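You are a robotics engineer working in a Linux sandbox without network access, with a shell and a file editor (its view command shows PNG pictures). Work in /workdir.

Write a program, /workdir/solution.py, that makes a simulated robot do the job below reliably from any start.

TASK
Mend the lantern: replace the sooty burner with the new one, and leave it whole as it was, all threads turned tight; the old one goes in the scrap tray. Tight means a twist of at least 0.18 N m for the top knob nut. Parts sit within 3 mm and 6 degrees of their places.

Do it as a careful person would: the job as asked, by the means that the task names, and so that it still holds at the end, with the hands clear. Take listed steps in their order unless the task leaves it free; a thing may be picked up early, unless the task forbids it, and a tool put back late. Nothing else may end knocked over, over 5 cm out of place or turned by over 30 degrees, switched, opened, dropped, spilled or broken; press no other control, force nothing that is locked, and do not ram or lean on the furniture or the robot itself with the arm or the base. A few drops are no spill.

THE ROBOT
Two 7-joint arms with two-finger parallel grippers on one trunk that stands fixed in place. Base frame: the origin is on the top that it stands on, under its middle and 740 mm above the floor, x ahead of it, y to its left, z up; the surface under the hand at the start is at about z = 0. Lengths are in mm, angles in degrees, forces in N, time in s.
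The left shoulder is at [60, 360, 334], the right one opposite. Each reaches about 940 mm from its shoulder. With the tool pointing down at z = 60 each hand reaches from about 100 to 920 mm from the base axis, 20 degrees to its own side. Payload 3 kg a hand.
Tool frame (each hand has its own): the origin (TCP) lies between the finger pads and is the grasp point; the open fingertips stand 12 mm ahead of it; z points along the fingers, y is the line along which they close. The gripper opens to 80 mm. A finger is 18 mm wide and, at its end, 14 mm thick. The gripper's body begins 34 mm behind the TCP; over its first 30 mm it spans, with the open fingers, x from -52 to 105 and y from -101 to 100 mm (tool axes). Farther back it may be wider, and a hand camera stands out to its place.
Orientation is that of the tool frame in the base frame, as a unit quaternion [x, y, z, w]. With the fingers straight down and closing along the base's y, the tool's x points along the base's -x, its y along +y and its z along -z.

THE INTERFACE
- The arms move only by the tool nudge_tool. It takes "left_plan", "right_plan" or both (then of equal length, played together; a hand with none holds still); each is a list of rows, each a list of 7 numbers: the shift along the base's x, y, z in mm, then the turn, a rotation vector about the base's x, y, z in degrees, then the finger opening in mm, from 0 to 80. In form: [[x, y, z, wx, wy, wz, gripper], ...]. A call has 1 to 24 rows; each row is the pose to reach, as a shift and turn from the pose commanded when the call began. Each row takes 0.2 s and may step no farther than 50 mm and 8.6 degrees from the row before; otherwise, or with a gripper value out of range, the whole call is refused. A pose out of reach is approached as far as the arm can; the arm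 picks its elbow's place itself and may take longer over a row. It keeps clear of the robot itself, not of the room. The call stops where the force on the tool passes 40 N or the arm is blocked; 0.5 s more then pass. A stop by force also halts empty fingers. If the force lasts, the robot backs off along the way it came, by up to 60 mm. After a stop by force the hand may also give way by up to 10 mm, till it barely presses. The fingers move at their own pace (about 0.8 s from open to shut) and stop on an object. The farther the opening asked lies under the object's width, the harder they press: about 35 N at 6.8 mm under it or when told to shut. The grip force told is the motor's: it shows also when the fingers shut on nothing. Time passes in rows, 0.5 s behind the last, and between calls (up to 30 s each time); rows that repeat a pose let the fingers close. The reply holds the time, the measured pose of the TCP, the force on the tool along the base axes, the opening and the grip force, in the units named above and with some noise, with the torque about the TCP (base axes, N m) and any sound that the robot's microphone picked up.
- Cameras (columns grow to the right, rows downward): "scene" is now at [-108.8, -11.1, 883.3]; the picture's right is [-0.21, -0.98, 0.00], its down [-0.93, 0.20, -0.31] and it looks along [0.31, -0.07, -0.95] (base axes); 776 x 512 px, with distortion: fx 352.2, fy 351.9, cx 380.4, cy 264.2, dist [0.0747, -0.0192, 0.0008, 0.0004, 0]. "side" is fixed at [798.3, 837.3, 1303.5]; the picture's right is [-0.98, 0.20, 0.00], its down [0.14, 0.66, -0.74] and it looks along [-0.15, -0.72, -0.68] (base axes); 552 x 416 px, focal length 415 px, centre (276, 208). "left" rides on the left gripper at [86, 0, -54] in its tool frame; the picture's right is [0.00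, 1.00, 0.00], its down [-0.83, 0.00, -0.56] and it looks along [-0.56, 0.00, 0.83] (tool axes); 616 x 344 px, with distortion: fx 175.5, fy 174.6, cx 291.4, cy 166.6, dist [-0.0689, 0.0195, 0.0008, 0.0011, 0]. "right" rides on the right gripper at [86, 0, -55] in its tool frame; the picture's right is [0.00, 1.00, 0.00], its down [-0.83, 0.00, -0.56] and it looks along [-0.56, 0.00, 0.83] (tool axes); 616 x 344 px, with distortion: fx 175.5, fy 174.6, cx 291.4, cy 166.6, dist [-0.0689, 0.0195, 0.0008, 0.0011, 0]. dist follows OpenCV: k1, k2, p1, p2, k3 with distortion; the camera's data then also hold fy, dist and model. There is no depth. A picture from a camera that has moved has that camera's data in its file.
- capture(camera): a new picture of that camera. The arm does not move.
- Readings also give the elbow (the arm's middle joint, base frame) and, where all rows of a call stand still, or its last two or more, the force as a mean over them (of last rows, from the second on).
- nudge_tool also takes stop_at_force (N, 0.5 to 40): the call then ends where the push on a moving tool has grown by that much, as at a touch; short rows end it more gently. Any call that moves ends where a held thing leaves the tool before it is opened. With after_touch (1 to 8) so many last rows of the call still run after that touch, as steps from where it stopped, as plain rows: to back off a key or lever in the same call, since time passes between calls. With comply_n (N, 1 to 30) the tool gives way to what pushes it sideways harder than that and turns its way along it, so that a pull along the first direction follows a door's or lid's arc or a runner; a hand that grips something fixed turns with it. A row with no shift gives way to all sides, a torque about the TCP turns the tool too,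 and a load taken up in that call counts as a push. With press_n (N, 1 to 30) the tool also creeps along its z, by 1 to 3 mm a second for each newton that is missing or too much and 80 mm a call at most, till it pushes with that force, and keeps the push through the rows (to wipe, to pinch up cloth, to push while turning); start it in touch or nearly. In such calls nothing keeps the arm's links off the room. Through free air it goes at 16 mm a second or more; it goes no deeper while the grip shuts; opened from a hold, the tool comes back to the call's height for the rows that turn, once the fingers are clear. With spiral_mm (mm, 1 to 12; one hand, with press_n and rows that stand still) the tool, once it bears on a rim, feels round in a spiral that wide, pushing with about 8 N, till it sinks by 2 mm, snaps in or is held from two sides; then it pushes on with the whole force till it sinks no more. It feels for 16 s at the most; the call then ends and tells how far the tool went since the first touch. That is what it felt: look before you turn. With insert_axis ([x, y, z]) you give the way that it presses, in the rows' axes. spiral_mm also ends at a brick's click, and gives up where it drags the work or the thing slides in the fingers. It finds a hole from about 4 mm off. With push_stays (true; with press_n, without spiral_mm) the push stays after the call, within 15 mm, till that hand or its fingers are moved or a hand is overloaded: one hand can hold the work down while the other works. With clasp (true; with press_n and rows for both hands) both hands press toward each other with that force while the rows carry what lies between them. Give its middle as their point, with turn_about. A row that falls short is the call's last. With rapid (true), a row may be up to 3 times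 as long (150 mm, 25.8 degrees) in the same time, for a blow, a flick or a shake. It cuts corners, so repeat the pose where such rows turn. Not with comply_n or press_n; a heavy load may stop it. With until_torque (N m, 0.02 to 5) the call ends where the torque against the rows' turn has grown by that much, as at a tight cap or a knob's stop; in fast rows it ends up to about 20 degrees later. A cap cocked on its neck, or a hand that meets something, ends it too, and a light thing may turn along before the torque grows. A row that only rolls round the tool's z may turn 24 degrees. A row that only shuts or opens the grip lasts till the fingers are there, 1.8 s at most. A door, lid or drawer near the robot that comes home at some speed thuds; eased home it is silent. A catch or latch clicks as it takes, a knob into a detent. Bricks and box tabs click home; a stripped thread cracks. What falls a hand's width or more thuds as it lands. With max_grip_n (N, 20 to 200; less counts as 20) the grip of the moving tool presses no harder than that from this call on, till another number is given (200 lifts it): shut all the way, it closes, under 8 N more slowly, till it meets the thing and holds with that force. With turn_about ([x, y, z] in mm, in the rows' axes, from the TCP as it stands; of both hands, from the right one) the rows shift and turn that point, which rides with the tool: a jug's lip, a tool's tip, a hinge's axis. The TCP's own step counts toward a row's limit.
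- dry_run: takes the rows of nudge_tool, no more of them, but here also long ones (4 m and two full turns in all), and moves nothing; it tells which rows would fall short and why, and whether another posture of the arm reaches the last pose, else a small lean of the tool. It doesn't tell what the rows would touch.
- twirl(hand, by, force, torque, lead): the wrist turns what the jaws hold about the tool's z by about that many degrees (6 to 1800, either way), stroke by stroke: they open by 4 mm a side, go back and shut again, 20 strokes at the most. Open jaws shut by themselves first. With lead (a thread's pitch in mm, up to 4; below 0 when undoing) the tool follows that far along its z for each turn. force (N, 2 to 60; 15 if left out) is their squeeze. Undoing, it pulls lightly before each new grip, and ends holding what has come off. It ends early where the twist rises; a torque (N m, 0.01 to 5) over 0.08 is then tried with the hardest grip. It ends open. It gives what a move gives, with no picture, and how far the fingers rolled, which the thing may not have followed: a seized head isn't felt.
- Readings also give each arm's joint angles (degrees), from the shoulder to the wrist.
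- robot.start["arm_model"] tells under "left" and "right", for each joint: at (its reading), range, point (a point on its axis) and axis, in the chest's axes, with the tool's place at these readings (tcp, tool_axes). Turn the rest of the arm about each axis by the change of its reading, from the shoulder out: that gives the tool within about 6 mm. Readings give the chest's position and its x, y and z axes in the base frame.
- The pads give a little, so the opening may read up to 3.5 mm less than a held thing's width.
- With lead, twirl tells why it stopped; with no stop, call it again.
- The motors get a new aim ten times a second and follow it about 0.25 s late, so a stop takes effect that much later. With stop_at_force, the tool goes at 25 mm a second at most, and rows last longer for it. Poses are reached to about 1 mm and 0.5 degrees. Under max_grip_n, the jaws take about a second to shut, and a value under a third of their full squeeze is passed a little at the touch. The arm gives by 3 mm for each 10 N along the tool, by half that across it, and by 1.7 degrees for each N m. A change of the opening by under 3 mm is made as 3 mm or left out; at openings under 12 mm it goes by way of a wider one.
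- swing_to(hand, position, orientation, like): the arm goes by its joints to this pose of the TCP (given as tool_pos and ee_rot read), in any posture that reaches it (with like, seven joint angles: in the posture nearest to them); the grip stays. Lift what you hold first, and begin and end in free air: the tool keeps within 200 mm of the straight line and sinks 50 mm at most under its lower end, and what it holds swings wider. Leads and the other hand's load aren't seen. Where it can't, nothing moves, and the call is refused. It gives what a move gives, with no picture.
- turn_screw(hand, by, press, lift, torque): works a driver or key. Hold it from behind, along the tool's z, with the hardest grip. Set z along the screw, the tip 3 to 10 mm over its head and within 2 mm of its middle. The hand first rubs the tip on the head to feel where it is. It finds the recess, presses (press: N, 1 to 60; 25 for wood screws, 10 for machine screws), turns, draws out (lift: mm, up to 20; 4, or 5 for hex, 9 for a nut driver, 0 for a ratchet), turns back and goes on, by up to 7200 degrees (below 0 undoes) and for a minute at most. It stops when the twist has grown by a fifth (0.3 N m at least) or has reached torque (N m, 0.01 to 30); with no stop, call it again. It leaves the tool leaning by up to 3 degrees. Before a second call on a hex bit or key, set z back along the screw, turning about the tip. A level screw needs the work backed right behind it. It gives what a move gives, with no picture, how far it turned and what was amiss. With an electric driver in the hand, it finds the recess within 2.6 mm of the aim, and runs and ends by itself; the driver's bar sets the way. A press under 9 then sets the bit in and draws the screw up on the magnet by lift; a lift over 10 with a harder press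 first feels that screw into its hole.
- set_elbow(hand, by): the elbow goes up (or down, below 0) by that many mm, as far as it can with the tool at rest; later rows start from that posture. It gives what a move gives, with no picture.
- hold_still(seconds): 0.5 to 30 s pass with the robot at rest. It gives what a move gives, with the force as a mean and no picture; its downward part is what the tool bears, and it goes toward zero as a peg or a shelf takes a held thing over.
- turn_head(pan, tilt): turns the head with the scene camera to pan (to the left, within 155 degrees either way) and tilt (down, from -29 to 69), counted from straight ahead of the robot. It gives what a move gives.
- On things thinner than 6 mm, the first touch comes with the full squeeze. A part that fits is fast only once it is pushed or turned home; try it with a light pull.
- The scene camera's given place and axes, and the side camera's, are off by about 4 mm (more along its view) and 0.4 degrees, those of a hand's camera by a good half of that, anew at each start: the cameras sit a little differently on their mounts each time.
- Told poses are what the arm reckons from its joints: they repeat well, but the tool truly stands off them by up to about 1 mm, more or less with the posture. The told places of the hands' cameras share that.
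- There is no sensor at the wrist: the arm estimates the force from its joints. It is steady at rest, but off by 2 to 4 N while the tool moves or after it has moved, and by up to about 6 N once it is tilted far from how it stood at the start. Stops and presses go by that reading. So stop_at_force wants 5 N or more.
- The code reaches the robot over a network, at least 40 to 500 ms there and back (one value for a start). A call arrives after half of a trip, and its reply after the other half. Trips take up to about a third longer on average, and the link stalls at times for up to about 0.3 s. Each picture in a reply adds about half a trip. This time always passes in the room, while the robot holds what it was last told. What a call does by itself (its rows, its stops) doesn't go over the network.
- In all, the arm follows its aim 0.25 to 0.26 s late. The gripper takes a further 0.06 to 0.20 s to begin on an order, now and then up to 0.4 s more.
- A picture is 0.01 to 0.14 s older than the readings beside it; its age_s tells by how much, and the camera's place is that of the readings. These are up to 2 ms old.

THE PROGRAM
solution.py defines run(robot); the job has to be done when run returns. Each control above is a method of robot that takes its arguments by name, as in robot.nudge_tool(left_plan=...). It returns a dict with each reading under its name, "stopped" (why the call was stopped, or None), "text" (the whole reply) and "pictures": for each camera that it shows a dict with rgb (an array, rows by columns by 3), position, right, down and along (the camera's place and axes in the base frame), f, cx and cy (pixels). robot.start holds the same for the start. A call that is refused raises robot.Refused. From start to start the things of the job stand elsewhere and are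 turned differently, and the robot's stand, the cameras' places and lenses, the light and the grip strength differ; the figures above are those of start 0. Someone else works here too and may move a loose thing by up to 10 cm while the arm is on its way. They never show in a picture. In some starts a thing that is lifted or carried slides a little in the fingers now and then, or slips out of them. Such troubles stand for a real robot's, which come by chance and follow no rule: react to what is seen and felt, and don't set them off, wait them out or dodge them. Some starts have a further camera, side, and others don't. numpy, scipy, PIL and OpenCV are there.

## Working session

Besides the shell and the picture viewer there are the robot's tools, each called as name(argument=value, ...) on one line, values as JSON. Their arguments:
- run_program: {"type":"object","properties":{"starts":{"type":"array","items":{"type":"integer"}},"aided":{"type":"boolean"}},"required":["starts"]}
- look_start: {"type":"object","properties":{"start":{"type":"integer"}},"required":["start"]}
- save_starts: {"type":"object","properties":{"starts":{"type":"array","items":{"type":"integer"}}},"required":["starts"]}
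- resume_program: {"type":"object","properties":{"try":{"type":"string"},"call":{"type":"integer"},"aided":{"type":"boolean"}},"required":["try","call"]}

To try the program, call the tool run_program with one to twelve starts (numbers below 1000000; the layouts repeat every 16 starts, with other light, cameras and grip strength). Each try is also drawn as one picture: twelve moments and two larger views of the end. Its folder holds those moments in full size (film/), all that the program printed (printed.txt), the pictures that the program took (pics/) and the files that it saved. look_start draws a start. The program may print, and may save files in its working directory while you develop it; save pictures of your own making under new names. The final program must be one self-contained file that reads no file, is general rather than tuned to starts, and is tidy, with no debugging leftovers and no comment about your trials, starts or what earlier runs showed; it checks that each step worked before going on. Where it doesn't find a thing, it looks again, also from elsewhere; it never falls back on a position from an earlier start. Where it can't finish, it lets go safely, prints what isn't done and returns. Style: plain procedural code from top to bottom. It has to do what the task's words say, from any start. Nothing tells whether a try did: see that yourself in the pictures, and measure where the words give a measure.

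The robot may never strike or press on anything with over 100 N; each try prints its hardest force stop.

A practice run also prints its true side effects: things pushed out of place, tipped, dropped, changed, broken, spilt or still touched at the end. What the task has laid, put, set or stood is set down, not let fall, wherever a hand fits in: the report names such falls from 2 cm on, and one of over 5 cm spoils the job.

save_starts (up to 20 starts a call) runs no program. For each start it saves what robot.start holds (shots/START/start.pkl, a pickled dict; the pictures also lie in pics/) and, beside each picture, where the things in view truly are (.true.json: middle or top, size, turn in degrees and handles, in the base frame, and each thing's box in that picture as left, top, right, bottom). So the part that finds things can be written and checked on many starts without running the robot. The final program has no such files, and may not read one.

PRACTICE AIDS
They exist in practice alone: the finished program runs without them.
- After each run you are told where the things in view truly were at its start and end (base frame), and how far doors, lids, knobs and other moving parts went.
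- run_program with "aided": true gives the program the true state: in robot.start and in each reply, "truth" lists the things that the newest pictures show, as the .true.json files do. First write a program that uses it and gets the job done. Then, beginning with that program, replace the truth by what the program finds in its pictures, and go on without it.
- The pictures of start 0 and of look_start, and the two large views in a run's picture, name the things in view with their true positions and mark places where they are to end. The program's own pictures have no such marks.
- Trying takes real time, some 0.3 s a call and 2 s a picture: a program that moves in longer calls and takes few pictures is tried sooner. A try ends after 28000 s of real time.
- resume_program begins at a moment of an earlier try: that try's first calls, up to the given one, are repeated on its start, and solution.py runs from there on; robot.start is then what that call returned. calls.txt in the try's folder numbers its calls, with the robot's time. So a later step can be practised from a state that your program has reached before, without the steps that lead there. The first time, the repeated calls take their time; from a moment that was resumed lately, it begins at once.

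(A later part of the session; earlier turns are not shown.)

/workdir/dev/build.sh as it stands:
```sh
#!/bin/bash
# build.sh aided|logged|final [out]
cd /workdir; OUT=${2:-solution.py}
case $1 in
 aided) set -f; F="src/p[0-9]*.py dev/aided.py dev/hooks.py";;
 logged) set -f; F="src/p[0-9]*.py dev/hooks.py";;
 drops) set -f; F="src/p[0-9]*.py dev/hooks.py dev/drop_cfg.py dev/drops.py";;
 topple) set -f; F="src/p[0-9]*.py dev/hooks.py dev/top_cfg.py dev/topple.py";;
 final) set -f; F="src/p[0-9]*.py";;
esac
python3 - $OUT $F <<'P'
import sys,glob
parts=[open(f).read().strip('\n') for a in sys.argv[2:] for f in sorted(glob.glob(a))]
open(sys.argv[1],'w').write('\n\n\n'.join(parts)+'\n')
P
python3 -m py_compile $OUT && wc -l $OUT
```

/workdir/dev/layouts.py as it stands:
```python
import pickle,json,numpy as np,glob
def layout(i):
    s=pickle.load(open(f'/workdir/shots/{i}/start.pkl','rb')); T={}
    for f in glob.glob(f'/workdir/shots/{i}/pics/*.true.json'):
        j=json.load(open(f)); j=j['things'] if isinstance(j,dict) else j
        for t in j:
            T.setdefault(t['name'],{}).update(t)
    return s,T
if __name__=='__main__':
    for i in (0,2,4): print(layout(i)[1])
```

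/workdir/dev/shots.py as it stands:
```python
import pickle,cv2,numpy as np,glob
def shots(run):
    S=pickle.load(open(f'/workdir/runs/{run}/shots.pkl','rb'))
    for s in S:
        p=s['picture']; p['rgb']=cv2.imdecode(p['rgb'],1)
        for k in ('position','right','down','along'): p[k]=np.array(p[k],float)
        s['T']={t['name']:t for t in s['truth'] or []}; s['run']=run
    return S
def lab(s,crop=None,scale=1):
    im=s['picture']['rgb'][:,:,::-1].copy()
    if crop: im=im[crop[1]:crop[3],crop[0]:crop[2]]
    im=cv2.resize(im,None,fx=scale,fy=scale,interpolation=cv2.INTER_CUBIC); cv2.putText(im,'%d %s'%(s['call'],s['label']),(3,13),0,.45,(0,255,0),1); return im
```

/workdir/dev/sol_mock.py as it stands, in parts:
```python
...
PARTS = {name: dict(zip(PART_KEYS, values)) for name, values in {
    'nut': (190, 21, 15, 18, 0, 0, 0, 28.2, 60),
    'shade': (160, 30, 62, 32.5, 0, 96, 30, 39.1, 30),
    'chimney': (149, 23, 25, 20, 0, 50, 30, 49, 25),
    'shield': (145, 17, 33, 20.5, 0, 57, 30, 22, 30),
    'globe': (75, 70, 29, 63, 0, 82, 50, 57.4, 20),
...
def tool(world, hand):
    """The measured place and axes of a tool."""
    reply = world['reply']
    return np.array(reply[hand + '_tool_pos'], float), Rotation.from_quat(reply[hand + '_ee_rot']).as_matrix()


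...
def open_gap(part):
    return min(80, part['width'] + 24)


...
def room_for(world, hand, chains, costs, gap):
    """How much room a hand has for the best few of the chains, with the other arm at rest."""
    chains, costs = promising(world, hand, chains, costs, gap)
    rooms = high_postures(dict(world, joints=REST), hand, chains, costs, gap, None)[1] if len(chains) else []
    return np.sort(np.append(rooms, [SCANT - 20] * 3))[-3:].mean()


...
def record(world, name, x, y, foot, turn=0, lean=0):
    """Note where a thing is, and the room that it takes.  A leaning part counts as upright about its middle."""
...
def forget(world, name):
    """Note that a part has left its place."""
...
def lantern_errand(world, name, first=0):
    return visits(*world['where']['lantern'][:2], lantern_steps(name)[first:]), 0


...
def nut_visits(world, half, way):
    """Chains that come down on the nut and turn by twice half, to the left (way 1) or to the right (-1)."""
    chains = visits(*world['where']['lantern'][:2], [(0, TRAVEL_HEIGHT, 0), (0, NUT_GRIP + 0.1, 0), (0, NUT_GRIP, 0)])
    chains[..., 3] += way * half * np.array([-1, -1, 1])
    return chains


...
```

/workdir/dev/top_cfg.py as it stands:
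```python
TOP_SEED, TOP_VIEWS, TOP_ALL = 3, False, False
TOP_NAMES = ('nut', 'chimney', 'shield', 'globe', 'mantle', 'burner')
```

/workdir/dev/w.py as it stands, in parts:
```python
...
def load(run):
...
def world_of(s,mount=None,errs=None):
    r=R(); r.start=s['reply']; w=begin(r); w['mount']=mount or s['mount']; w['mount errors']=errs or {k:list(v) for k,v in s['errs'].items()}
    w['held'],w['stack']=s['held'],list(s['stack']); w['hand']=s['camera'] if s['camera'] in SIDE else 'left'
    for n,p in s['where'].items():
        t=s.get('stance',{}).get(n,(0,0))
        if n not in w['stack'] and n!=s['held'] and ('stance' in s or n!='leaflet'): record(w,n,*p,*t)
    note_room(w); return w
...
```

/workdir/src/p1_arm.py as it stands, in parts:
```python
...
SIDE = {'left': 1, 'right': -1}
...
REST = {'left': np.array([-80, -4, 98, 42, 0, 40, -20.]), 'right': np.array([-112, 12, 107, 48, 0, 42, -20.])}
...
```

```bash
cd /workdir/dev; (OMP_NUM_THREADS=1 python3 mock.py 4 6 & OMP_NUM_THREADS=1 python3 mock.py 4 10 4; wait) | cut -c1-100; for i in 6 10; do grep -m3 SIGHT /tmp/mock$i.txt | cut -c1-100; grep "^>\|SETB" /tmp/mock$i.txt | head -18 | tr '\n' '|' | cut -c1-600; echo; done; grep -B3 -A1 SETB /tmp/mock4.txt | cut -c1-130; python3 - <<'E'
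from layouts import layout
for i in range(16):
    T=layout(i)[1]; print(i,T['hire lantern tank']['centre'][:2],T['lantern leaflet']['centre'][:2],T['lantern leaflet']['yaw'],end=' | ')
E
for r in ../runs/03[4-7]_*; do echo -n "$(( ${r##*start} % 16 )) "; grep -m1 "SIGHT scene lantern" $r/log.txt | grep -o "\[[^]]*\]" | head -1; done | sort -n | tr -s ' ' | tr '\n' ';'
```

```text
6 t 75 calls 36 swings 11 rests 32 worst (5, 'q4:5', 21) setbacks 30 twist 2190 cpu 26 ['Stopped: th
10 t 75 calls 36 swings 11 rests 32 worst (-7, 'self8-2:-7', 22) setbacks 30 twist 2190 cpu 32 ['Sto
4 t 870 calls 465 swings 54 rests 8 worst (-7, 'other8-2:-7', 257) setbacks 3 twist 2208 cpu 50 [] 
    SIGHT None leaflet reach 300  ok 1.00 [420.6 -79.8   0. ] [-99.   0.] err [0. 0. 0.] T 0
    SIGHT None lantern reach 400  ok 1.00 [  71.3 -218.7    0. ] [0. 0.] err [1. 0. 0.] T 0
    SIGHT None tray reach 400  ok 1.00 [257. 272.   0.] [-104.    0.] err [0. 0. 0.] T None
> survey|> rest right|> rest left|> rest left|> relay burner|> pick_anyhow burner|> park burner|> reserve|> unscrew 87|SETBACK Blocked('the right arm found no clear way')|> rest right|> unscrew 87|SETBACK Blocked('the left arm found no clear way')|> rest left|> unscrew 87|SETBACK Blocked('the right arm found no clear way')|> rest right|> unscrew 87|

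    SIGHT None leaflet reach 300  ok 1.00 [379.6  24.1   0. ] [-91.   0.] err [0. 0. 0.] T 0
    SIGHT None lantern reach 400  ok 1.00 [  67.  -213.8    0. ] [0. 0.] err [1. 0. 0.] T 0
    SIGHT None tray reach 400  ok 1.00 [225. 337.   0.] [-105.    0.] err [0. 0. 0.] T None
> survey|> rest right|> rest left|> rest left|> relay burner|> pick_anyhow burner|> park burner|> reserve|> unscrew 87|SETBACK Blocked('the right arm found no clear way')|> rest right|> unscrew 87|SETBACK Blocked('the left arm found no clear way')|> rest left|> unscrew 87|SETBACK Blocked('the right arm found no clear way')|> rest right|> unscrew 87|

  #105 t205 nudge l n1 [  75.1 -135.9  192.5] h150 t30 g39.1 F[0 0 0] Tz0.00 q[  5  81  91 120 -52  84  92]  
  #106 t207 nudge l n4 [  75.1 -135.9  247.5] h150 t30 g39.1 F[0 0 0] Tz0.00 q[  5  79  96 118 -47  88  93]  
> park shade
SETBACK Blocked('the left arm found no clear way')
> park shade
SETBACK Blocked('the left arm found no clear way')
> park shade
SETBACK Blocked('the left arm found no clear way')
> park shade
0 [92.0, -191.0] [328.0, -175.0] -98.0 | 1 [164.0, -171.0] [440.0, 58.0] -82.0 | 2 [127.0, -193.0] [425.0, -141.0] -87.0 | 3 [105.0, -157.0] [459.0, -136.0] -86.0 | 4 [83.0, -134.0] [345.0, -25.0] -86.0 | 5 [81.0, -149.0] [370.0, -116.0] -77.0 | 6 [82.0, -199.0] [409.0, -74.0] -99.0 | 7 [204.0, 44.0] [454.0, 15.0] -79.0 | 8 [21.0, -146.0] [424.0, -21.0] -97.0 | 9 [159.0, -174.0] [454.0, -37.0] -80.0 | 10 [87.0, -199.0] [376.0, 14.0] -91.0 | 11 [137.0, -22.0] [457.0, -44.0] -101.0 | 12 [139.0, -105.0] [418.0, -105.0] -97.0 | 13 [129.0, 128.0] [444.0, 84.0] -81.0 | 14 [108.0, -140.0] [390.0, -90.0] -99.0 | 15 [27.0, -142.0] [372.0, -171.0] -80.0 | 0 [ 91. -188.4 0. ];0 [ 95.8 -188.3 0. ];0 [ 95.8 -188.3 0. ];0 [ 96.9 -196.5 0. ];1 [ 166.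 -171.7 0. ];1 [ 167.1 -172.1 0. ];1 [ 175.5 -168.8 0. ];2 [ 125.5 -194.4 0. ];2 [ 128.5 -195.1 0. ];2 [ 131.8 -186.8 0. ];3 [ 99.5 -146.9 0. ];3 [ 108.6 -157.5 0. ];3 [ 110.7 -156.1 0. ];4 [ 79.6 -137.1 0. ];4 [ 79.6 -137.1 0. ];4 [ 79.9 -145. 0. ];4 [ 86.4 -132.6 0. ];5 [ 76.7 -143.4 0. ];5 [ 80. -148.8 0. ];5 [ 85.7 -146.9 0. ];6 [ 76. -199. 0.];6 [ 76.1 -204.3 0. ];6 [ 80.9 -197.5 0. ];6 [ 80.9 -197.5 0. ];7 [200. 40.7 0. ];7 [202.2 44.7 0. ];7 [212.7 39. 0. ];8 [ 23.4 -147.4 0. ];8 [ 24.5 -146.1 0. ];9 [ 153.7 -178.8 0. ];9 [ 159.1 -173.5 0. ];10 [ 86.1 -193.3 0. ];10 [ 86.9 -197.6 0. ];11 [127.6 -26.2 0. ];11 [133.7 -25.6 0. ];12 [ 137.3 -106.2 0. ];12 [ 138. -100. 0.];13 [121.8 126.3 0. ];13 [128.6 131.2 0. ];14 [ 106.9 -138.7 0. ];14 [ 112.7 -136.6 0. ];15 [ 26.6 -144.7 0. ];
```

```bash
cd /workdir/dev; cat > u19.py <<'E'
from w import *
from multiprocessing import Pool
exec(open('why.py').read())
S=load('036_start326'); s=[s for s in S if s['label'].startswith('unscrew')][0]
def one(p):
    w=world_of(s); w['joints']=dict(REST); record(w,'lantern',*p,0); record(w,'leaflet',409,-74,0,-99)
    r=[room_for(w,h,nut_visits(w,18,1),0,40) for h in SIDE]; o=[]
    for n in ('nut','shade','chimney','shield','globe','mantle','sooty burner'):
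        if n!='nut': o.append(max(room_for(w,h,*lantern_errand(w,n),open_gap(PARTS[n])) for h in SIDE))
        forget(w,n)
    return '%4.0f/%-3.0f'%(max(r),min(o))
X=[10,30,50,70,80,90,110,130,160,200]; Y=[-230,-215,-205,-195,-180,-160,-140,-110]
R=Pool(2).map(one,[(x,y) for y in Y for x in X]); print('    ',*['%7d '%x for x in X])
for i,y in enumerate(Y): print(y,*R[i*len(X):(i+1)*len(X)])
E
OMP_NUM_THREADS=1 python3 u19.py
```

```text
          10       30       50       70       80       90      110      130      160      200 
-230  -25/-25  -25/-25  -25/-25  -25/-25  -25/-25  -25/-3   -25/3     -1/11    15/18    18/18 
-215  -25/-25  -25/-25  -25/-25  -25/2     -3/6     -0/10     6/16    13/18    18/18    18/18 
-205  -25/-2    -4/-1    -0/3      3/11     5/15     9/18    15/18    18/18    18/18    18/18 
-195    2/5      6/7     10/12    13/18    14/18    18/18    18/18    18/18    18/18    18/18 
-180   15/7     18/17    18/18    18/18    18/18    18/18    18/18    18/18    18/18    18/18 
-160    8/14    18/18    18/18    18/18    18/18    18/18    18/18    18/18    18/18    18/18 
-140    5/14    18/18    18/18    18/18    18/18    18/18    18/18    18/18    18/18    18/18 
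-110    5/13    18/18    18/18    18/18    18/18    18/18    18/18    18/18    18/18    18/18 
```

```bash
cd /workdir; cat dev/drop_cfg.py dev/drops.py; sed -i 's/= 3, False/= 4, False/' dev/top_cfg.py; dev/build.sh topple; rm -rf src_v9; cp -r src src_v9
```

```text
DROP_SEED, DROP_P = 1, {None: 0.45, 'nut': 0.3}
# ================================================================ development only: my own drops
DROP = {'rng': None, 'armed': None, 'done': set()}
_lift = lift
def lift(world, name):
    if DROP['rng'] is None: DROP['rng'] = np.random.default_rng(int(abs(world['where']['lantern'][0]) * 1000) + DROP_SEED)
    key = (name, name in world['stack']); DROP['armed'] = None
    if key not in DROP['done'] and DROP['rng'].random() < DROP_P.get(name, DROP_P[None]):
        DROP['done'].add(key); start = here(world)[:3]
        DROP['armed'] = [name, start, (clear_height(PARTS[name]) - start[2] + DROP['rng'].uniform(-10, 90)) if key[1] else DROP['rng'].uniform(40, 260)]
    return _lift(world, name)
_getattr = Logged.__getattr__
def dropping(self, name):
    real = _getattr(self, name)
    def call(**kw):
        world = LOG['world']; a = DROP['armed']
        if not a or world['held'] != a[0] or name not in ('nudge_tool', 'swing_to') or len(kw) > 1 and name == 'nudge_tool': return real(**kw)
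        h = world['hand']; key = h + '_plan'; nud = _getattr(self, 'nudge_tool'); gap = world['gap'][h]; wide = min(80, world['reply'][h + '_finger_gap'] + 9)
        if name == 'nudge_tool':
            rows = np.array(kw[key]); P = np.vstack([a[1], world['aim'][h][0] + rows[:, :3]]); d = np.cumsum(np.linalg.norm(np.diff(P, axis=0), axis=1))
            if d[-1] < a[2]: a[1], a[2] = P[-1], a[2] - d[-1]; return real(**kw)
            k = max(0, (d >= a[2]).argmax() - 1); rows = rows[:k + 3].copy(); rows[k:, 6] = wide
        else: rows = np.array([[0, 0, 0, 0, 0, 0, wide]])
        DROP['armed'] = None; print('DROP', a[0]); nud(**{key: rows.tolist()}); r = nud(**{key: [[0, 0, 0, 0, 0, 0, gap]]}); r['stopped'] = 'left the tool'
        return r
    return call
Logged.__getattr__ = dropping
2144 solution.py
```

run_program(starts=[402,407,409,411,412,413,414,415], aided=true)

```text
start 402: the program ran to its end; ended at 950 s after 499 calls; force stops 0; side effects: none; picture: runs/038_start402/film.png
truly, at the start (base frame, mm): hire lantern tank middle [127.0, -193.0, 99.0], turned -62.0 degrees; burner middle [193.0, -412.0, 18.0], turned -150.0 degrees; gauze mantle middle [126.0, -192.0, 117.0], turned -62.0 degrees; lantern globe middle [126.0, -192.0, 110.0], turned -62.0 degrees; lantern shade middle [126.0, -192.0, 175.0], turned -62.0 degrees; top knob nut middle [126.0, -192.0, 200.0], turned -62.0 degrees; sooty burner middle [126.0, -192.0, 87.0], turned -62.0 degrees; scrap tray top [250.0, 214.0, 4.0], turned -114.0 degrees; lantern leaflet middle [425.0, -141.0, 133.0], turned -87.0 degrees; spare part stand middle [208.0, -480.0, 11.0], turned -110.0 degrees
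truly, at the end (base frame, mm): 
cpu 157 Dropped('burner') | Dropped('nut') | Dropped('nut') | Dropped('chimney') | Blocked('the left') | Dropped('globe') | Dropped('mantle') | Dropped('sooty burner') | Dropped('sooty burner') | Missed('sooty burner') | Blocked('the right') | Blocked('the left') | Blocked('the left') | Blocked('the right') | Blocked('the right') | Bloc twist 0

start 407: the program ran to its end; ended at 1633 s after 832 calls; force stops 0; side effects: none; picture: runs/038_start407/film.png
truly, at the start (base frame, mm): hire lantern tank middle [204.0, 44.0, 99.0], turned -130.0 degrees; burner middle [175.0, -282.0, 12.0], turned 107.0 degrees; gauze mantle middle [205.0, 44.0, 117.0], turned -130.0 degrees; lantern globe middle [205.0, 44.0, 110.0], turned -130.0 degrees; lantern shade middle [205.0, 44.0, 175.0], turned -130.0 degrees; top knob nut middle [205.0, 44.0, 200.0], turned -130.0 degrees; sooty burner middle [205.0, 44.0, 87.0], turned -130.0 degrees; scrap tray top [240.0, 319.0, 4.0], turned -90.0 degrees; lantern leaflet middle [454.0, 15.0, 133.0], turned -79.0 degrees
truly, at the end (base frame, mm): 
cpu 240 Dropped('burner') | Dropped('nut') | Dropped('chimney') | Missed('chimney') | Dropped('shield') | Dropped('globe') | Dropped('mantle') | Dropped('sooty burner') | Not done: the burner is not on the lantern; the mantle is not on the l twist 0

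start 409: the program ran to its end; ended at 1177 s after 607 calls; force stops 0; side effects: none; picture: runs/038_start409/film.png
truly, at the start (base frame, mm): hire lantern tank middle [159.0, -174.0, 99.0], turned -103.0 degrees; burner middle [260.0, -442.0, 21.0], turned 173.0 degrees; lantern globe middle [159.0, -173.0, 110.0], turned -103.0 degrees; lantern shade middle [159.0, -173.0, 175.0], turned -103.0 degrees; top knob nut middle [159.0, -173.0, 200.0], turned -103.0 degrees; sooty burner middle [159.0, -173.0, 87.0], turned -103.0 degrees; scrap tray top [242.0, 215.0, 4.0], turned -87.0 degrees; lantern leaflet middle [454.0, -37.0, 133.0], turned -80.0 degrees; spare part stand middle [214.0, -411.0, 11.0], turned -92.0 degrees
truly, at the end (base frame, mm): 
cpu 182 Dropped('burner') | Dropped('nut') | Dropped('chimney') | Dropped('shield') | Blocked('the left') | Blocked('the right') | Blocked('the left') | Blocked('the left') | Blocked('the right') | GIVEUP shield the right | Dropped('globe') | Dropped('mantle') | Dropped('sooty burner') | Not done: the burner is not on the lantern; the m twist 0

start 411: the program ran to its end; ended at 1471 s after 720 calls; force stops 0; side effects: none; picture: runs/038_start411/film.png
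truly, at the start (base frame, mm): hire lantern tank middle [137.0, -22.0, 99.0], turned -114.0 degrees; burner middle [176.0, -417.0, 21.0], turned -6.0 degrees; gauze mantle middle [137.0, -21.0, 117.0], turned -114.0 degrees; lantern globe middle [137.0, -21.0, 110.0], turned -114.0 degrees; lantern shade middle [137.0, -21.0, 175.0], turned -114.0 degrees; top knob nut middle [137.0, -21.0, 200.0], turned -114.0 degrees; sooty burner middle [137.0, -21.0, 87.0], turned -114.0 degrees; scrap tray top [223.0, 245.0, 4.0], turned -106.0 degrees; lantern leaflet middle [457.0, -44.0, 133.0], turned -101.0 degrees
truly, at the end (base frame, mm): hire lantern tank middle [136.0, -22.0, 99.0], turned -110.0 degrees; burner middle [181.0, -140.0, 12.0], turned -37.0 degrees; gauze mantle middle [136.0, -21.0, 117.0], turned -109.0 degrees; lantern globe middle [280.0, -98.0, 28.0], turned 163.0 degrees; heat shield middle [361.0, 157.0, 9.0], turned 12.0 degrees; slotted chimney middle [300.0, -279.0, 12.0], turned -71.0 degrees; lantern shade middle [379.0, 281.0, 15.0], turned -98.0 degrees; top knob nut middle [319.0, -396.0, 13.0], turned -14.0 degrees; sooty burner middle [136.0, -21.0, 87.0], turned -110.0 degrees; scrap tray top [223.0, 245.0, 4.0], turned -106.0 degrees; lantern leaflet middle [457.0, -44.0, 133.0], turned -101.0 degrees; spare part stand middle [214.0, -437.0, 11.0], turned -53.0 degrees; scrap tray middle [223.0, 245.0, 15.0], turned -106.0 degrees; lunch carrier frame middle [292.0, -105.0, -185.0], turned -90.0 degrees
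cpu 192 Dropped('burner') | Dropped('nut') | Dropped('chimney') | Dropped('shield') | Dropped('globe') | Missed('globe') | Missed('globe') | Missed('globe') | Missed('globe') | Missed('globe') | GIVEUP globe globe | Missed('globe') | GIVEUP globe globe | Missed('globe') | GIVEUP globe globe | Missed('globe') | GIVEUP globe globe | Misse twist 0

start 412: the program ran to its end; ended at 1215 s after 523 calls; force stops 0; side effects: none; picture: runs/038_start412/film.png
truly, at the start (base frame, mm): hire lantern tank middle [139.0, -105.0, 99.0], turned -160.0 degrees; burner middle [261.0, -476.0, 21.0], turned -50.0 degrees; lantern globe middle [140.0, -105.0, 110.0], turned -160.0 degrees; lantern shade middle [140.0, -105.0, 175.0], turned -160.0 degrees; top knob nut middle [140.0, -105.0, 200.0], turned -160.0 degrees; sooty burner middle [140.0, -105.0, 87.0], turned -160.0 degrees; scrap tray top [233.0, 216.0, 4.0], turned -87.0 degrees; lantern leaflet middle [418.0, -105.0, 133.0], turned -97.0 degrees
truly, at the end (base frame, mm): 
cpu 179 Dropped('burner') | Dropped('nut') | Dropped('chimney') | Dropped('shield') | Dropped('globe') | Missed('globe') | Dropped('mantle') | Blocked('the left') | Blocked('the right') | Blocked('the right') | Blocked('the right') | Blocked('the left') | GIVEUP mantle the left | Dropped('sooty burner') | Missed('tray') | Not done: the  twist 0

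start 413: the program ran to its end; ended at 1148 s after 615 calls; force stops 0; side effects: none; picture: runs/038_start413/film.png
truly, at the start (base frame, mm): hire lantern tank middle [129.0, 128.0, 99.0], turned -147.0 degrees; burner middle [164.0, -265.0, 21.0], turned 90.0 degrees; lantern shade middle [129.0, 128.0, 175.0], turned -147.0 degrees; top knob nut middle [129.0, 128.0, 200.0], turned -147.0 degrees; scrap tray top [263.0, 412.0, 4.0], turned -72.0 degrees; lantern leaflet middle [444.0, 84.0, 133.0], turned -81.0 degrees; scrap tray middle [263.0, 412.0, 15.0], turned -72.0 degrees
truly, at the end (base frame, mm): 
cpu 198 Dropped('burner') | Dropped('nut') | Dropped('chimney') | Blocked('the left') | Blocked('the right') | Blocked('the left') | Blocked('the left') | Blocked('the right') | Blocked('the right') | GIVEUP chimney the right | Dropped('shield') | Blocked('the left') | Blocked('the right') | Blocked('the right') | Blocked('the left') |  twist 0

start 414: the program ran to its end; ended at 1993 s after 831 calls; force stops 0; side effects: none; picture: runs/038_start414/film.png
truly, at the start (base frame, mm): hire lantern tank middle [108.0, -140.0, 99.0], turned -83.0 degrees; burner middle [229.0, -538.0, 12.0], turned -37.0 degrees; gauze mantle middle [108.0, -140.0, 117.0], turned -83.0 degrees; lantern globe middle [108.0, -140.0, 110.0], turned -83.0 degrees; lantern shade middle [108.0, -140.0, 175.0], turned -83.0 degrees; top knob nut middle [108.0, -140.0, 200.0], turned -83.0 degrees; sooty burner middle [108.0, -140.0, 87.0], turned -83.0 degrees; scrap tray top [161.0, 189.0, 4.0], turned -71.0 degrees; lantern leaflet middle [390.0, -90.0, 133.0], turned -99.0 degrees; teal t-shirt middle [571.0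, -566.0, 37.0], its own corners (two of the hem, then the upper outer ends) [[492.0, -570.0, 6.0], [564.0, -562.0, 6.0], [620.0, -664.0, 6.0], [516.0, -489.0, 6.0]], the middle of its top edge [655.0, -588.0, 10.0], 21% lying open; spare part stand middle [189.0, -435.0, 11.0], turned -89.0 degrees
truly, at the end (base frame, mm): hire lantern tank middle [108.0, -142.0, 99.0], turned -77.0 degrees; burner middle [482.0, 179.0, 12.0], turned 51.0 degrees; gauze mantle middle [225.0, 85.0, 18.0], turned 5.0 degrees; lantern globe middle [193.0, -151.0, 35.0], turned -99.0 degrees; heat shield middle [297.0, 150.0, 9.0], turned 8.0 degrees; slotted chimney middle [302.0, -347.0, 12.0], turned -93.0 degrees; lantern shade middle [360.0, 320.0, 15.0], turned -23.0 degrees; top knob nut middle [112.0, 14.0, 11.0], turned 103.0 degrees; sooty burner middle [108.0, -140.0, 87.0], turned -76.0 degrees; scrap tray top [161.0, 189.0, 4.0], turned -71.0 degrees; scrap tray middle [161.0, 189.0, 15.0], turned -71.0 degrees; lantern leaflet middle [390.0, -90.0, 133.0], turned -99.0 degrees; lunch board middle [242.0, 190.0, -280.0], turned -90.0 degrees
cpu 249 Dropped('burner') | Dropped('nut') | Dropped('chimney') | Missed('chimney') | Missed('chimney') | Missed('chimney') | Missed('chimney') | Missed('chimney') | Missed('chimney') | Dropped('shield') | Dropped('globe') | Missed('globe') | Dropped('mantle') | Not done: the old burner is not in the scrap tray; the burner is not o twist 0

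start 415: the program ran to its end; ended at 1129 s after 505 calls; force stops 0; side effects: none; picture: runs/038_start415/film.png
truly, at the start (base frame, mm): hire lantern tank middle [27.0, -142.0, 99.0], turned -93.0 degrees; burner middle [146.0, -481.0, 19.0], turned 69.0 degrees; lantern globe middle [27.0, -141.0, 110.0], turned -93.0 degrees; lantern shade middle [27.0, -141.0, 175.0], turned -93.0 degrees; top knob nut middle [27.0, -141.0, 200.0], turned -93.0 degrees; sooty burner middle [27.0, -141.0, 87.0], turned -93.0 degrees; scrap tray top [225.0, 196.0, 4.0], turned -70.0 degrees; lantern leaflet middle [372.0, -171.0, 133.0], turned -80.0 degrees; teal t-shirt middle [571.0, -566.0, 37.0], its own corners (two of the hem, then the upper outer ends) [[492.0, -570.0, 6.0], [564.0, -562.0, 6.0], [620.0, -664.0, 6.0], [516.0, -489.0, 6.0]], the middle of its top edge [655.0, -588.0, 10.0], 21% lying open; washing basket middle [568.0, -575.0, 40.0], turned -90.0 degrees; spare part stand middle [192.0, -521.0, 11.0], turned -111.0 degrees
truly, at the end (base frame, mm): 
cpu 201 Dropped('burner') | Dropped('nut') | Dropped('chimney') | Dropped('shield') | Blocked('the left') | Blocked('the right') | Blocked('the left') | Blocked('the left') | Blocked('the right') | GIVEUP shield the right | Dropped('globe') | Blocked('the left') | Dropped('sooty burner') | Missed('sooty burner') | Not done: the burner i twist 0
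```

```bash
cd /workdir; cat > dev/tp.sh <<'E'
#!/bin/bash
# tp.sh RUN PART : story of one part
grep -n "^> pick_f\|SETBACK\|DROP\|INSPECT\|CRASH\|FIT\|SIGHT.* F \|left the tool" runs/$1/log.txt | awk -v n="DROP $2" 'index($0,"DROP"){on=index($0,n)} on' | head -${3:-14} | sed 's/ F\[.*left the tool.*/ LEFT/' | cut -c1-130 | tr -s ' ' | tr '\n' '|' | sed 's/SETBACK //g; s/ arm found no clear way//g; s/> pick_fallen/PF/g; s/INSPECT/I/g; s/\. / /g; s/\.\]/]/g; s/\.[0-9]\([] ]\)/\1/g'; echo; echo
E
chmod +x dev/tp.sh; t=dev/tp.sh; $t 038_start402 sooty; $t 038_start409 shield 7; $t 038_start411 globe 24; $t 038_start412 mantle 8; $t 038_start413 chimney 8;  $t 038_start413 shield 8; $t 038_start414 chimney 30; $t 038_start415 shield 8; grep -c GIVEUP runs/038*/log.txt | tr '\n' ' '; grep -h GIVEUP runs/038_start41[35]/log.txt
```

```text
472:DROP sooty burner|478: SIGHT right sooty burner reach 250 F NO 0.48 true None T None|481: FIT right sooty burner 0.76 [168 59 24 0 180 ] true None|482:Dropped('sooty burner')|488: I sooty burner [166 60 0 ] [0 0] err None T None None|498: #470 t894 nudge r n3 [168 59 58] h160 t44 g11 LEFT|502: SIGHT right sooty burner reach 250 F ok 0.90 [164 60 0 ] [ 0 180] true None T None|503:Dropped('sooty burner')|513: FIT right sooty burner 0.69 [68 58 0 0 0 ] true None|514:Missed('sooty burner')|522: I sooty burner [67 58 0 ] [0 0] err None T None None|524:Blocked('the right')|530:Blocked('the left')|532:Blocked('the left')|

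370:DROP shield|378: SIGHT left shield reach 250 F ok 0.83 [ 328 -209 0 ] [ 0 180] err [ 1 -3 -0] T 180|379:Dropped('shield')|386: I shield [ 326 -203 0 ] [ 0 180] err [-0 2 -0] T 180 -130.0|387:PF shield|411: I shield [213 102 0 ] [ 0 180] err None T None None|412:PF shield|

420:DROP globe|428: SIGHT left globe reach 250 F ok 0.78 [275 -95 -6] [74 90 ] err [-1 -5 -0] T 90|429:Dropped('globe')|438: I globe [276 -91 -6] [74 90 ] err [-0 -1 -0] T 90 165.0|439:PF globe|448:Missed('globe')|453: I globe [278 -90 -6] [74 90 ] err [-0 1 0] T 90 165.0|454:PF globe|463:Missed('globe')|467: I globe [277 -92 -6] [76 90] err [-1 -0 0] T 90 165.0|468:PF globe|479:Missed('globe')|485: I globe [277 -92 -6] [74 90 ] err [-0 0 0] T 90 165.0|486:PF globe|496:Missed('globe')|500: I globe [277 -95 -6] [74 90 ] err [-0 -2 0] T 90 165.0|501:PF globe|513:Missed('globe')|514:GIVEUP globe globe|518: I globe [276 -99 -6] [74 90 ] err [-1 -4 0] T 90 164.0|519:PF globe|529:Missed('globe')|530:GIVEUP globe globe|534: I globe [276 -99 -6] [74 90 ] err [-0 -0 0] T 90 165.0|

439:DROP mantle|445: SIGHT left mantle reach 250 F NO 0.43 true None T None|450: FIT left mantle 0.67 [265 127 14 213 90 ] true None|451:Dropped('mantle')|457: I mantle [251 116 -4 ] [215 90] err None T None None|458:PF mantle|459:Blocked('the left')|460:PF mantle|

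258:DROP chimney|266: SIGHT right chimney reach 250 F NO 0.24 true [207 347 12] T 90|270: FIT right chimney 0.32 [509 314 0 0 0 ] true [207 347 12]|271: FIT scene chimney 0.35 [350 323 0 0 0 ] true [207 347 12]|275: FIT scene chimney 0.38 [207 328 0 0 0 ] true [207 347 12]|276:Dropped('chimney')|285: I chimney [207 345 0 ] [ 0 180] err [ 0 -1 -12] T 90 109.0|286:PF chimney|

320:DROP shield|327: SIGHT right shield reach 250 F ok 0.93 [168 212 0 ] [ 0 180] err [-0 3 -0] T 180|328:Dropped('shield')|336: I shield [170 208 0 ] [ 0 180] err [ 1 -0 -0] T 180 132.0|337:PF shield|342:Blocked('the left')|343:PF shield|345:Blocked('the right')|

269:DROP chimney|277: SIGHT left chimney reach 250 F NO 0.19 true [166 -3 12] T 90|281:Dropped('chimney')|291:Missed('chimney')|293: SIGHT left chimney reach 250 F NO 0.37 true [166 -3 12] T 90|296: FIT left chimney 0.40 [ 209 -410 7 89 29 ] true [166 -3 12]|297: FIT scene chimney 0.54 [170 -11 25 116 90 ] true [166 -3 12]|304: I chimney [164 -3 13] [114 90] err [-1 -0 1 ] T 90 24.0|305:PF chimney|317:Missed('chimney')|322: I chimney [164 0 13] [109 90 ] err [-0 -0 1 ] T 90 19.0|323:PF chimney|335:Missed('chimney')|341: I chimney [168 4 13] [101 90 ] err [ 1 -2 1 ] T 90 3.0|342:PF chimney|352:Missed('chimney')|357: I chimney [166 8 13] [103 90] err [ 0 -1 1 ] T 90 12.0|358:PF chimney|382: I chimney [239 78 13] [201 90] err [0 0 1 ] T 90 112.0|383:PF chimney|420: I chimney [ 321 -400 0 ] [ 0 180] err [ 0 0 -0] T 180 -36.0|421:PF chimney|455: I chimney [ 293 -343 13] [287 90 ] err [-0 -1 1 ] T 90 -165.0|456:PF chimney|489: I chimney [279 120 0 ] [ 0 180] err [-1 1 -0] T 180 -147.0|490:PF chimney|520: I chimney [ 335 -401 13] [70 90] err [ 0 -1 1 ] T 90 164.0|521:PF chimney|534:Missed('chimney')|538: I chimney [ 331 -404 13] [60 90 ] err [-0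 -0 1 ] T 90 150.0|

355:DROP shield|362: SIGHT left shield reach 250 F ok 0.68 [ 62 -55 0 ] [ 0 180] true None T None|363:Dropped('shield')|373: I shield [ 66 -58 4] [ 82 148 ] err None T None None|374:PF shield|375:Blocked('the left')|376:PF shield|382:Blocked('the right')|

runs/038_start402/log.txt:0 runs/038_start407/log.txt:0 runs/038_start409/log.txt:1 runs/038_start411/log.txt:15 runs/038_start412/log.txt:1 runs/038_start413/log.txt:2 runs/038_start414/log.txt:0 runs/038_start415/log.txt:1 SETBACK GIVEUP chimney the right arm found no clear way
SETBACK GIVEUP shield the left arm found no clear way
SETBACK GIVEUP shield the right arm found no clear way
```

```bash
cd /workdir; ls; wc -l src/*; cat dev/build.sh
```

```text
__pycache__
dev
pics
runs
shots
solution.py
src
src_v1
src_v2
src_v3
src_v4
src_v5
src_v6
src_v7
src_v8
src_v9
start0
      0 src/__pycache__
     53 src/p0_head.py
    191 src/p1_arm.py
    117 src/p2_plan.py
    235 src/p3_move.py
     68 src/p4_know.py
     99 src/p6_see.py
    238 src/p7_match.py
    287 src/p8_find.py
    704 src/p9_job.py
   1992 total
#!/bin/bash
# build.sh aided|logged|final [out]
cd /workdir; OUT=${2:-solution.py}
case $1 in
 aided) set -f; F="src/p[0-9]*.py dev/aided.py dev/hooks.py";;
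 logged) set -f; F="src/p[0-9]*.py dev/hooks.py";;
 drops) set -f; F="src/p[0-9]*.py dev/hooks.py dev/drop_cfg.py dev/drops.py";;
 topple) set -f; F="src/p[0-9]*.py dev/hooks.py dev/top_cfg.py dev/topple.py";;
 final) set -f; F="src/p[0-9]*.py";;
esac
python3 - $OUT $F <<'P'
import sys,glob
parts=[open(f).read().strip('\n') for a in sys.argv[2:] for f in sorted(glob.glob(a))]
open(sys.argv[1],'w').write('\n\n\n'.join(parts)+'\n')
P
python3 -m py_compile $OUT && wc -l $OUTwc: src/__pycache__: Is a directory
```

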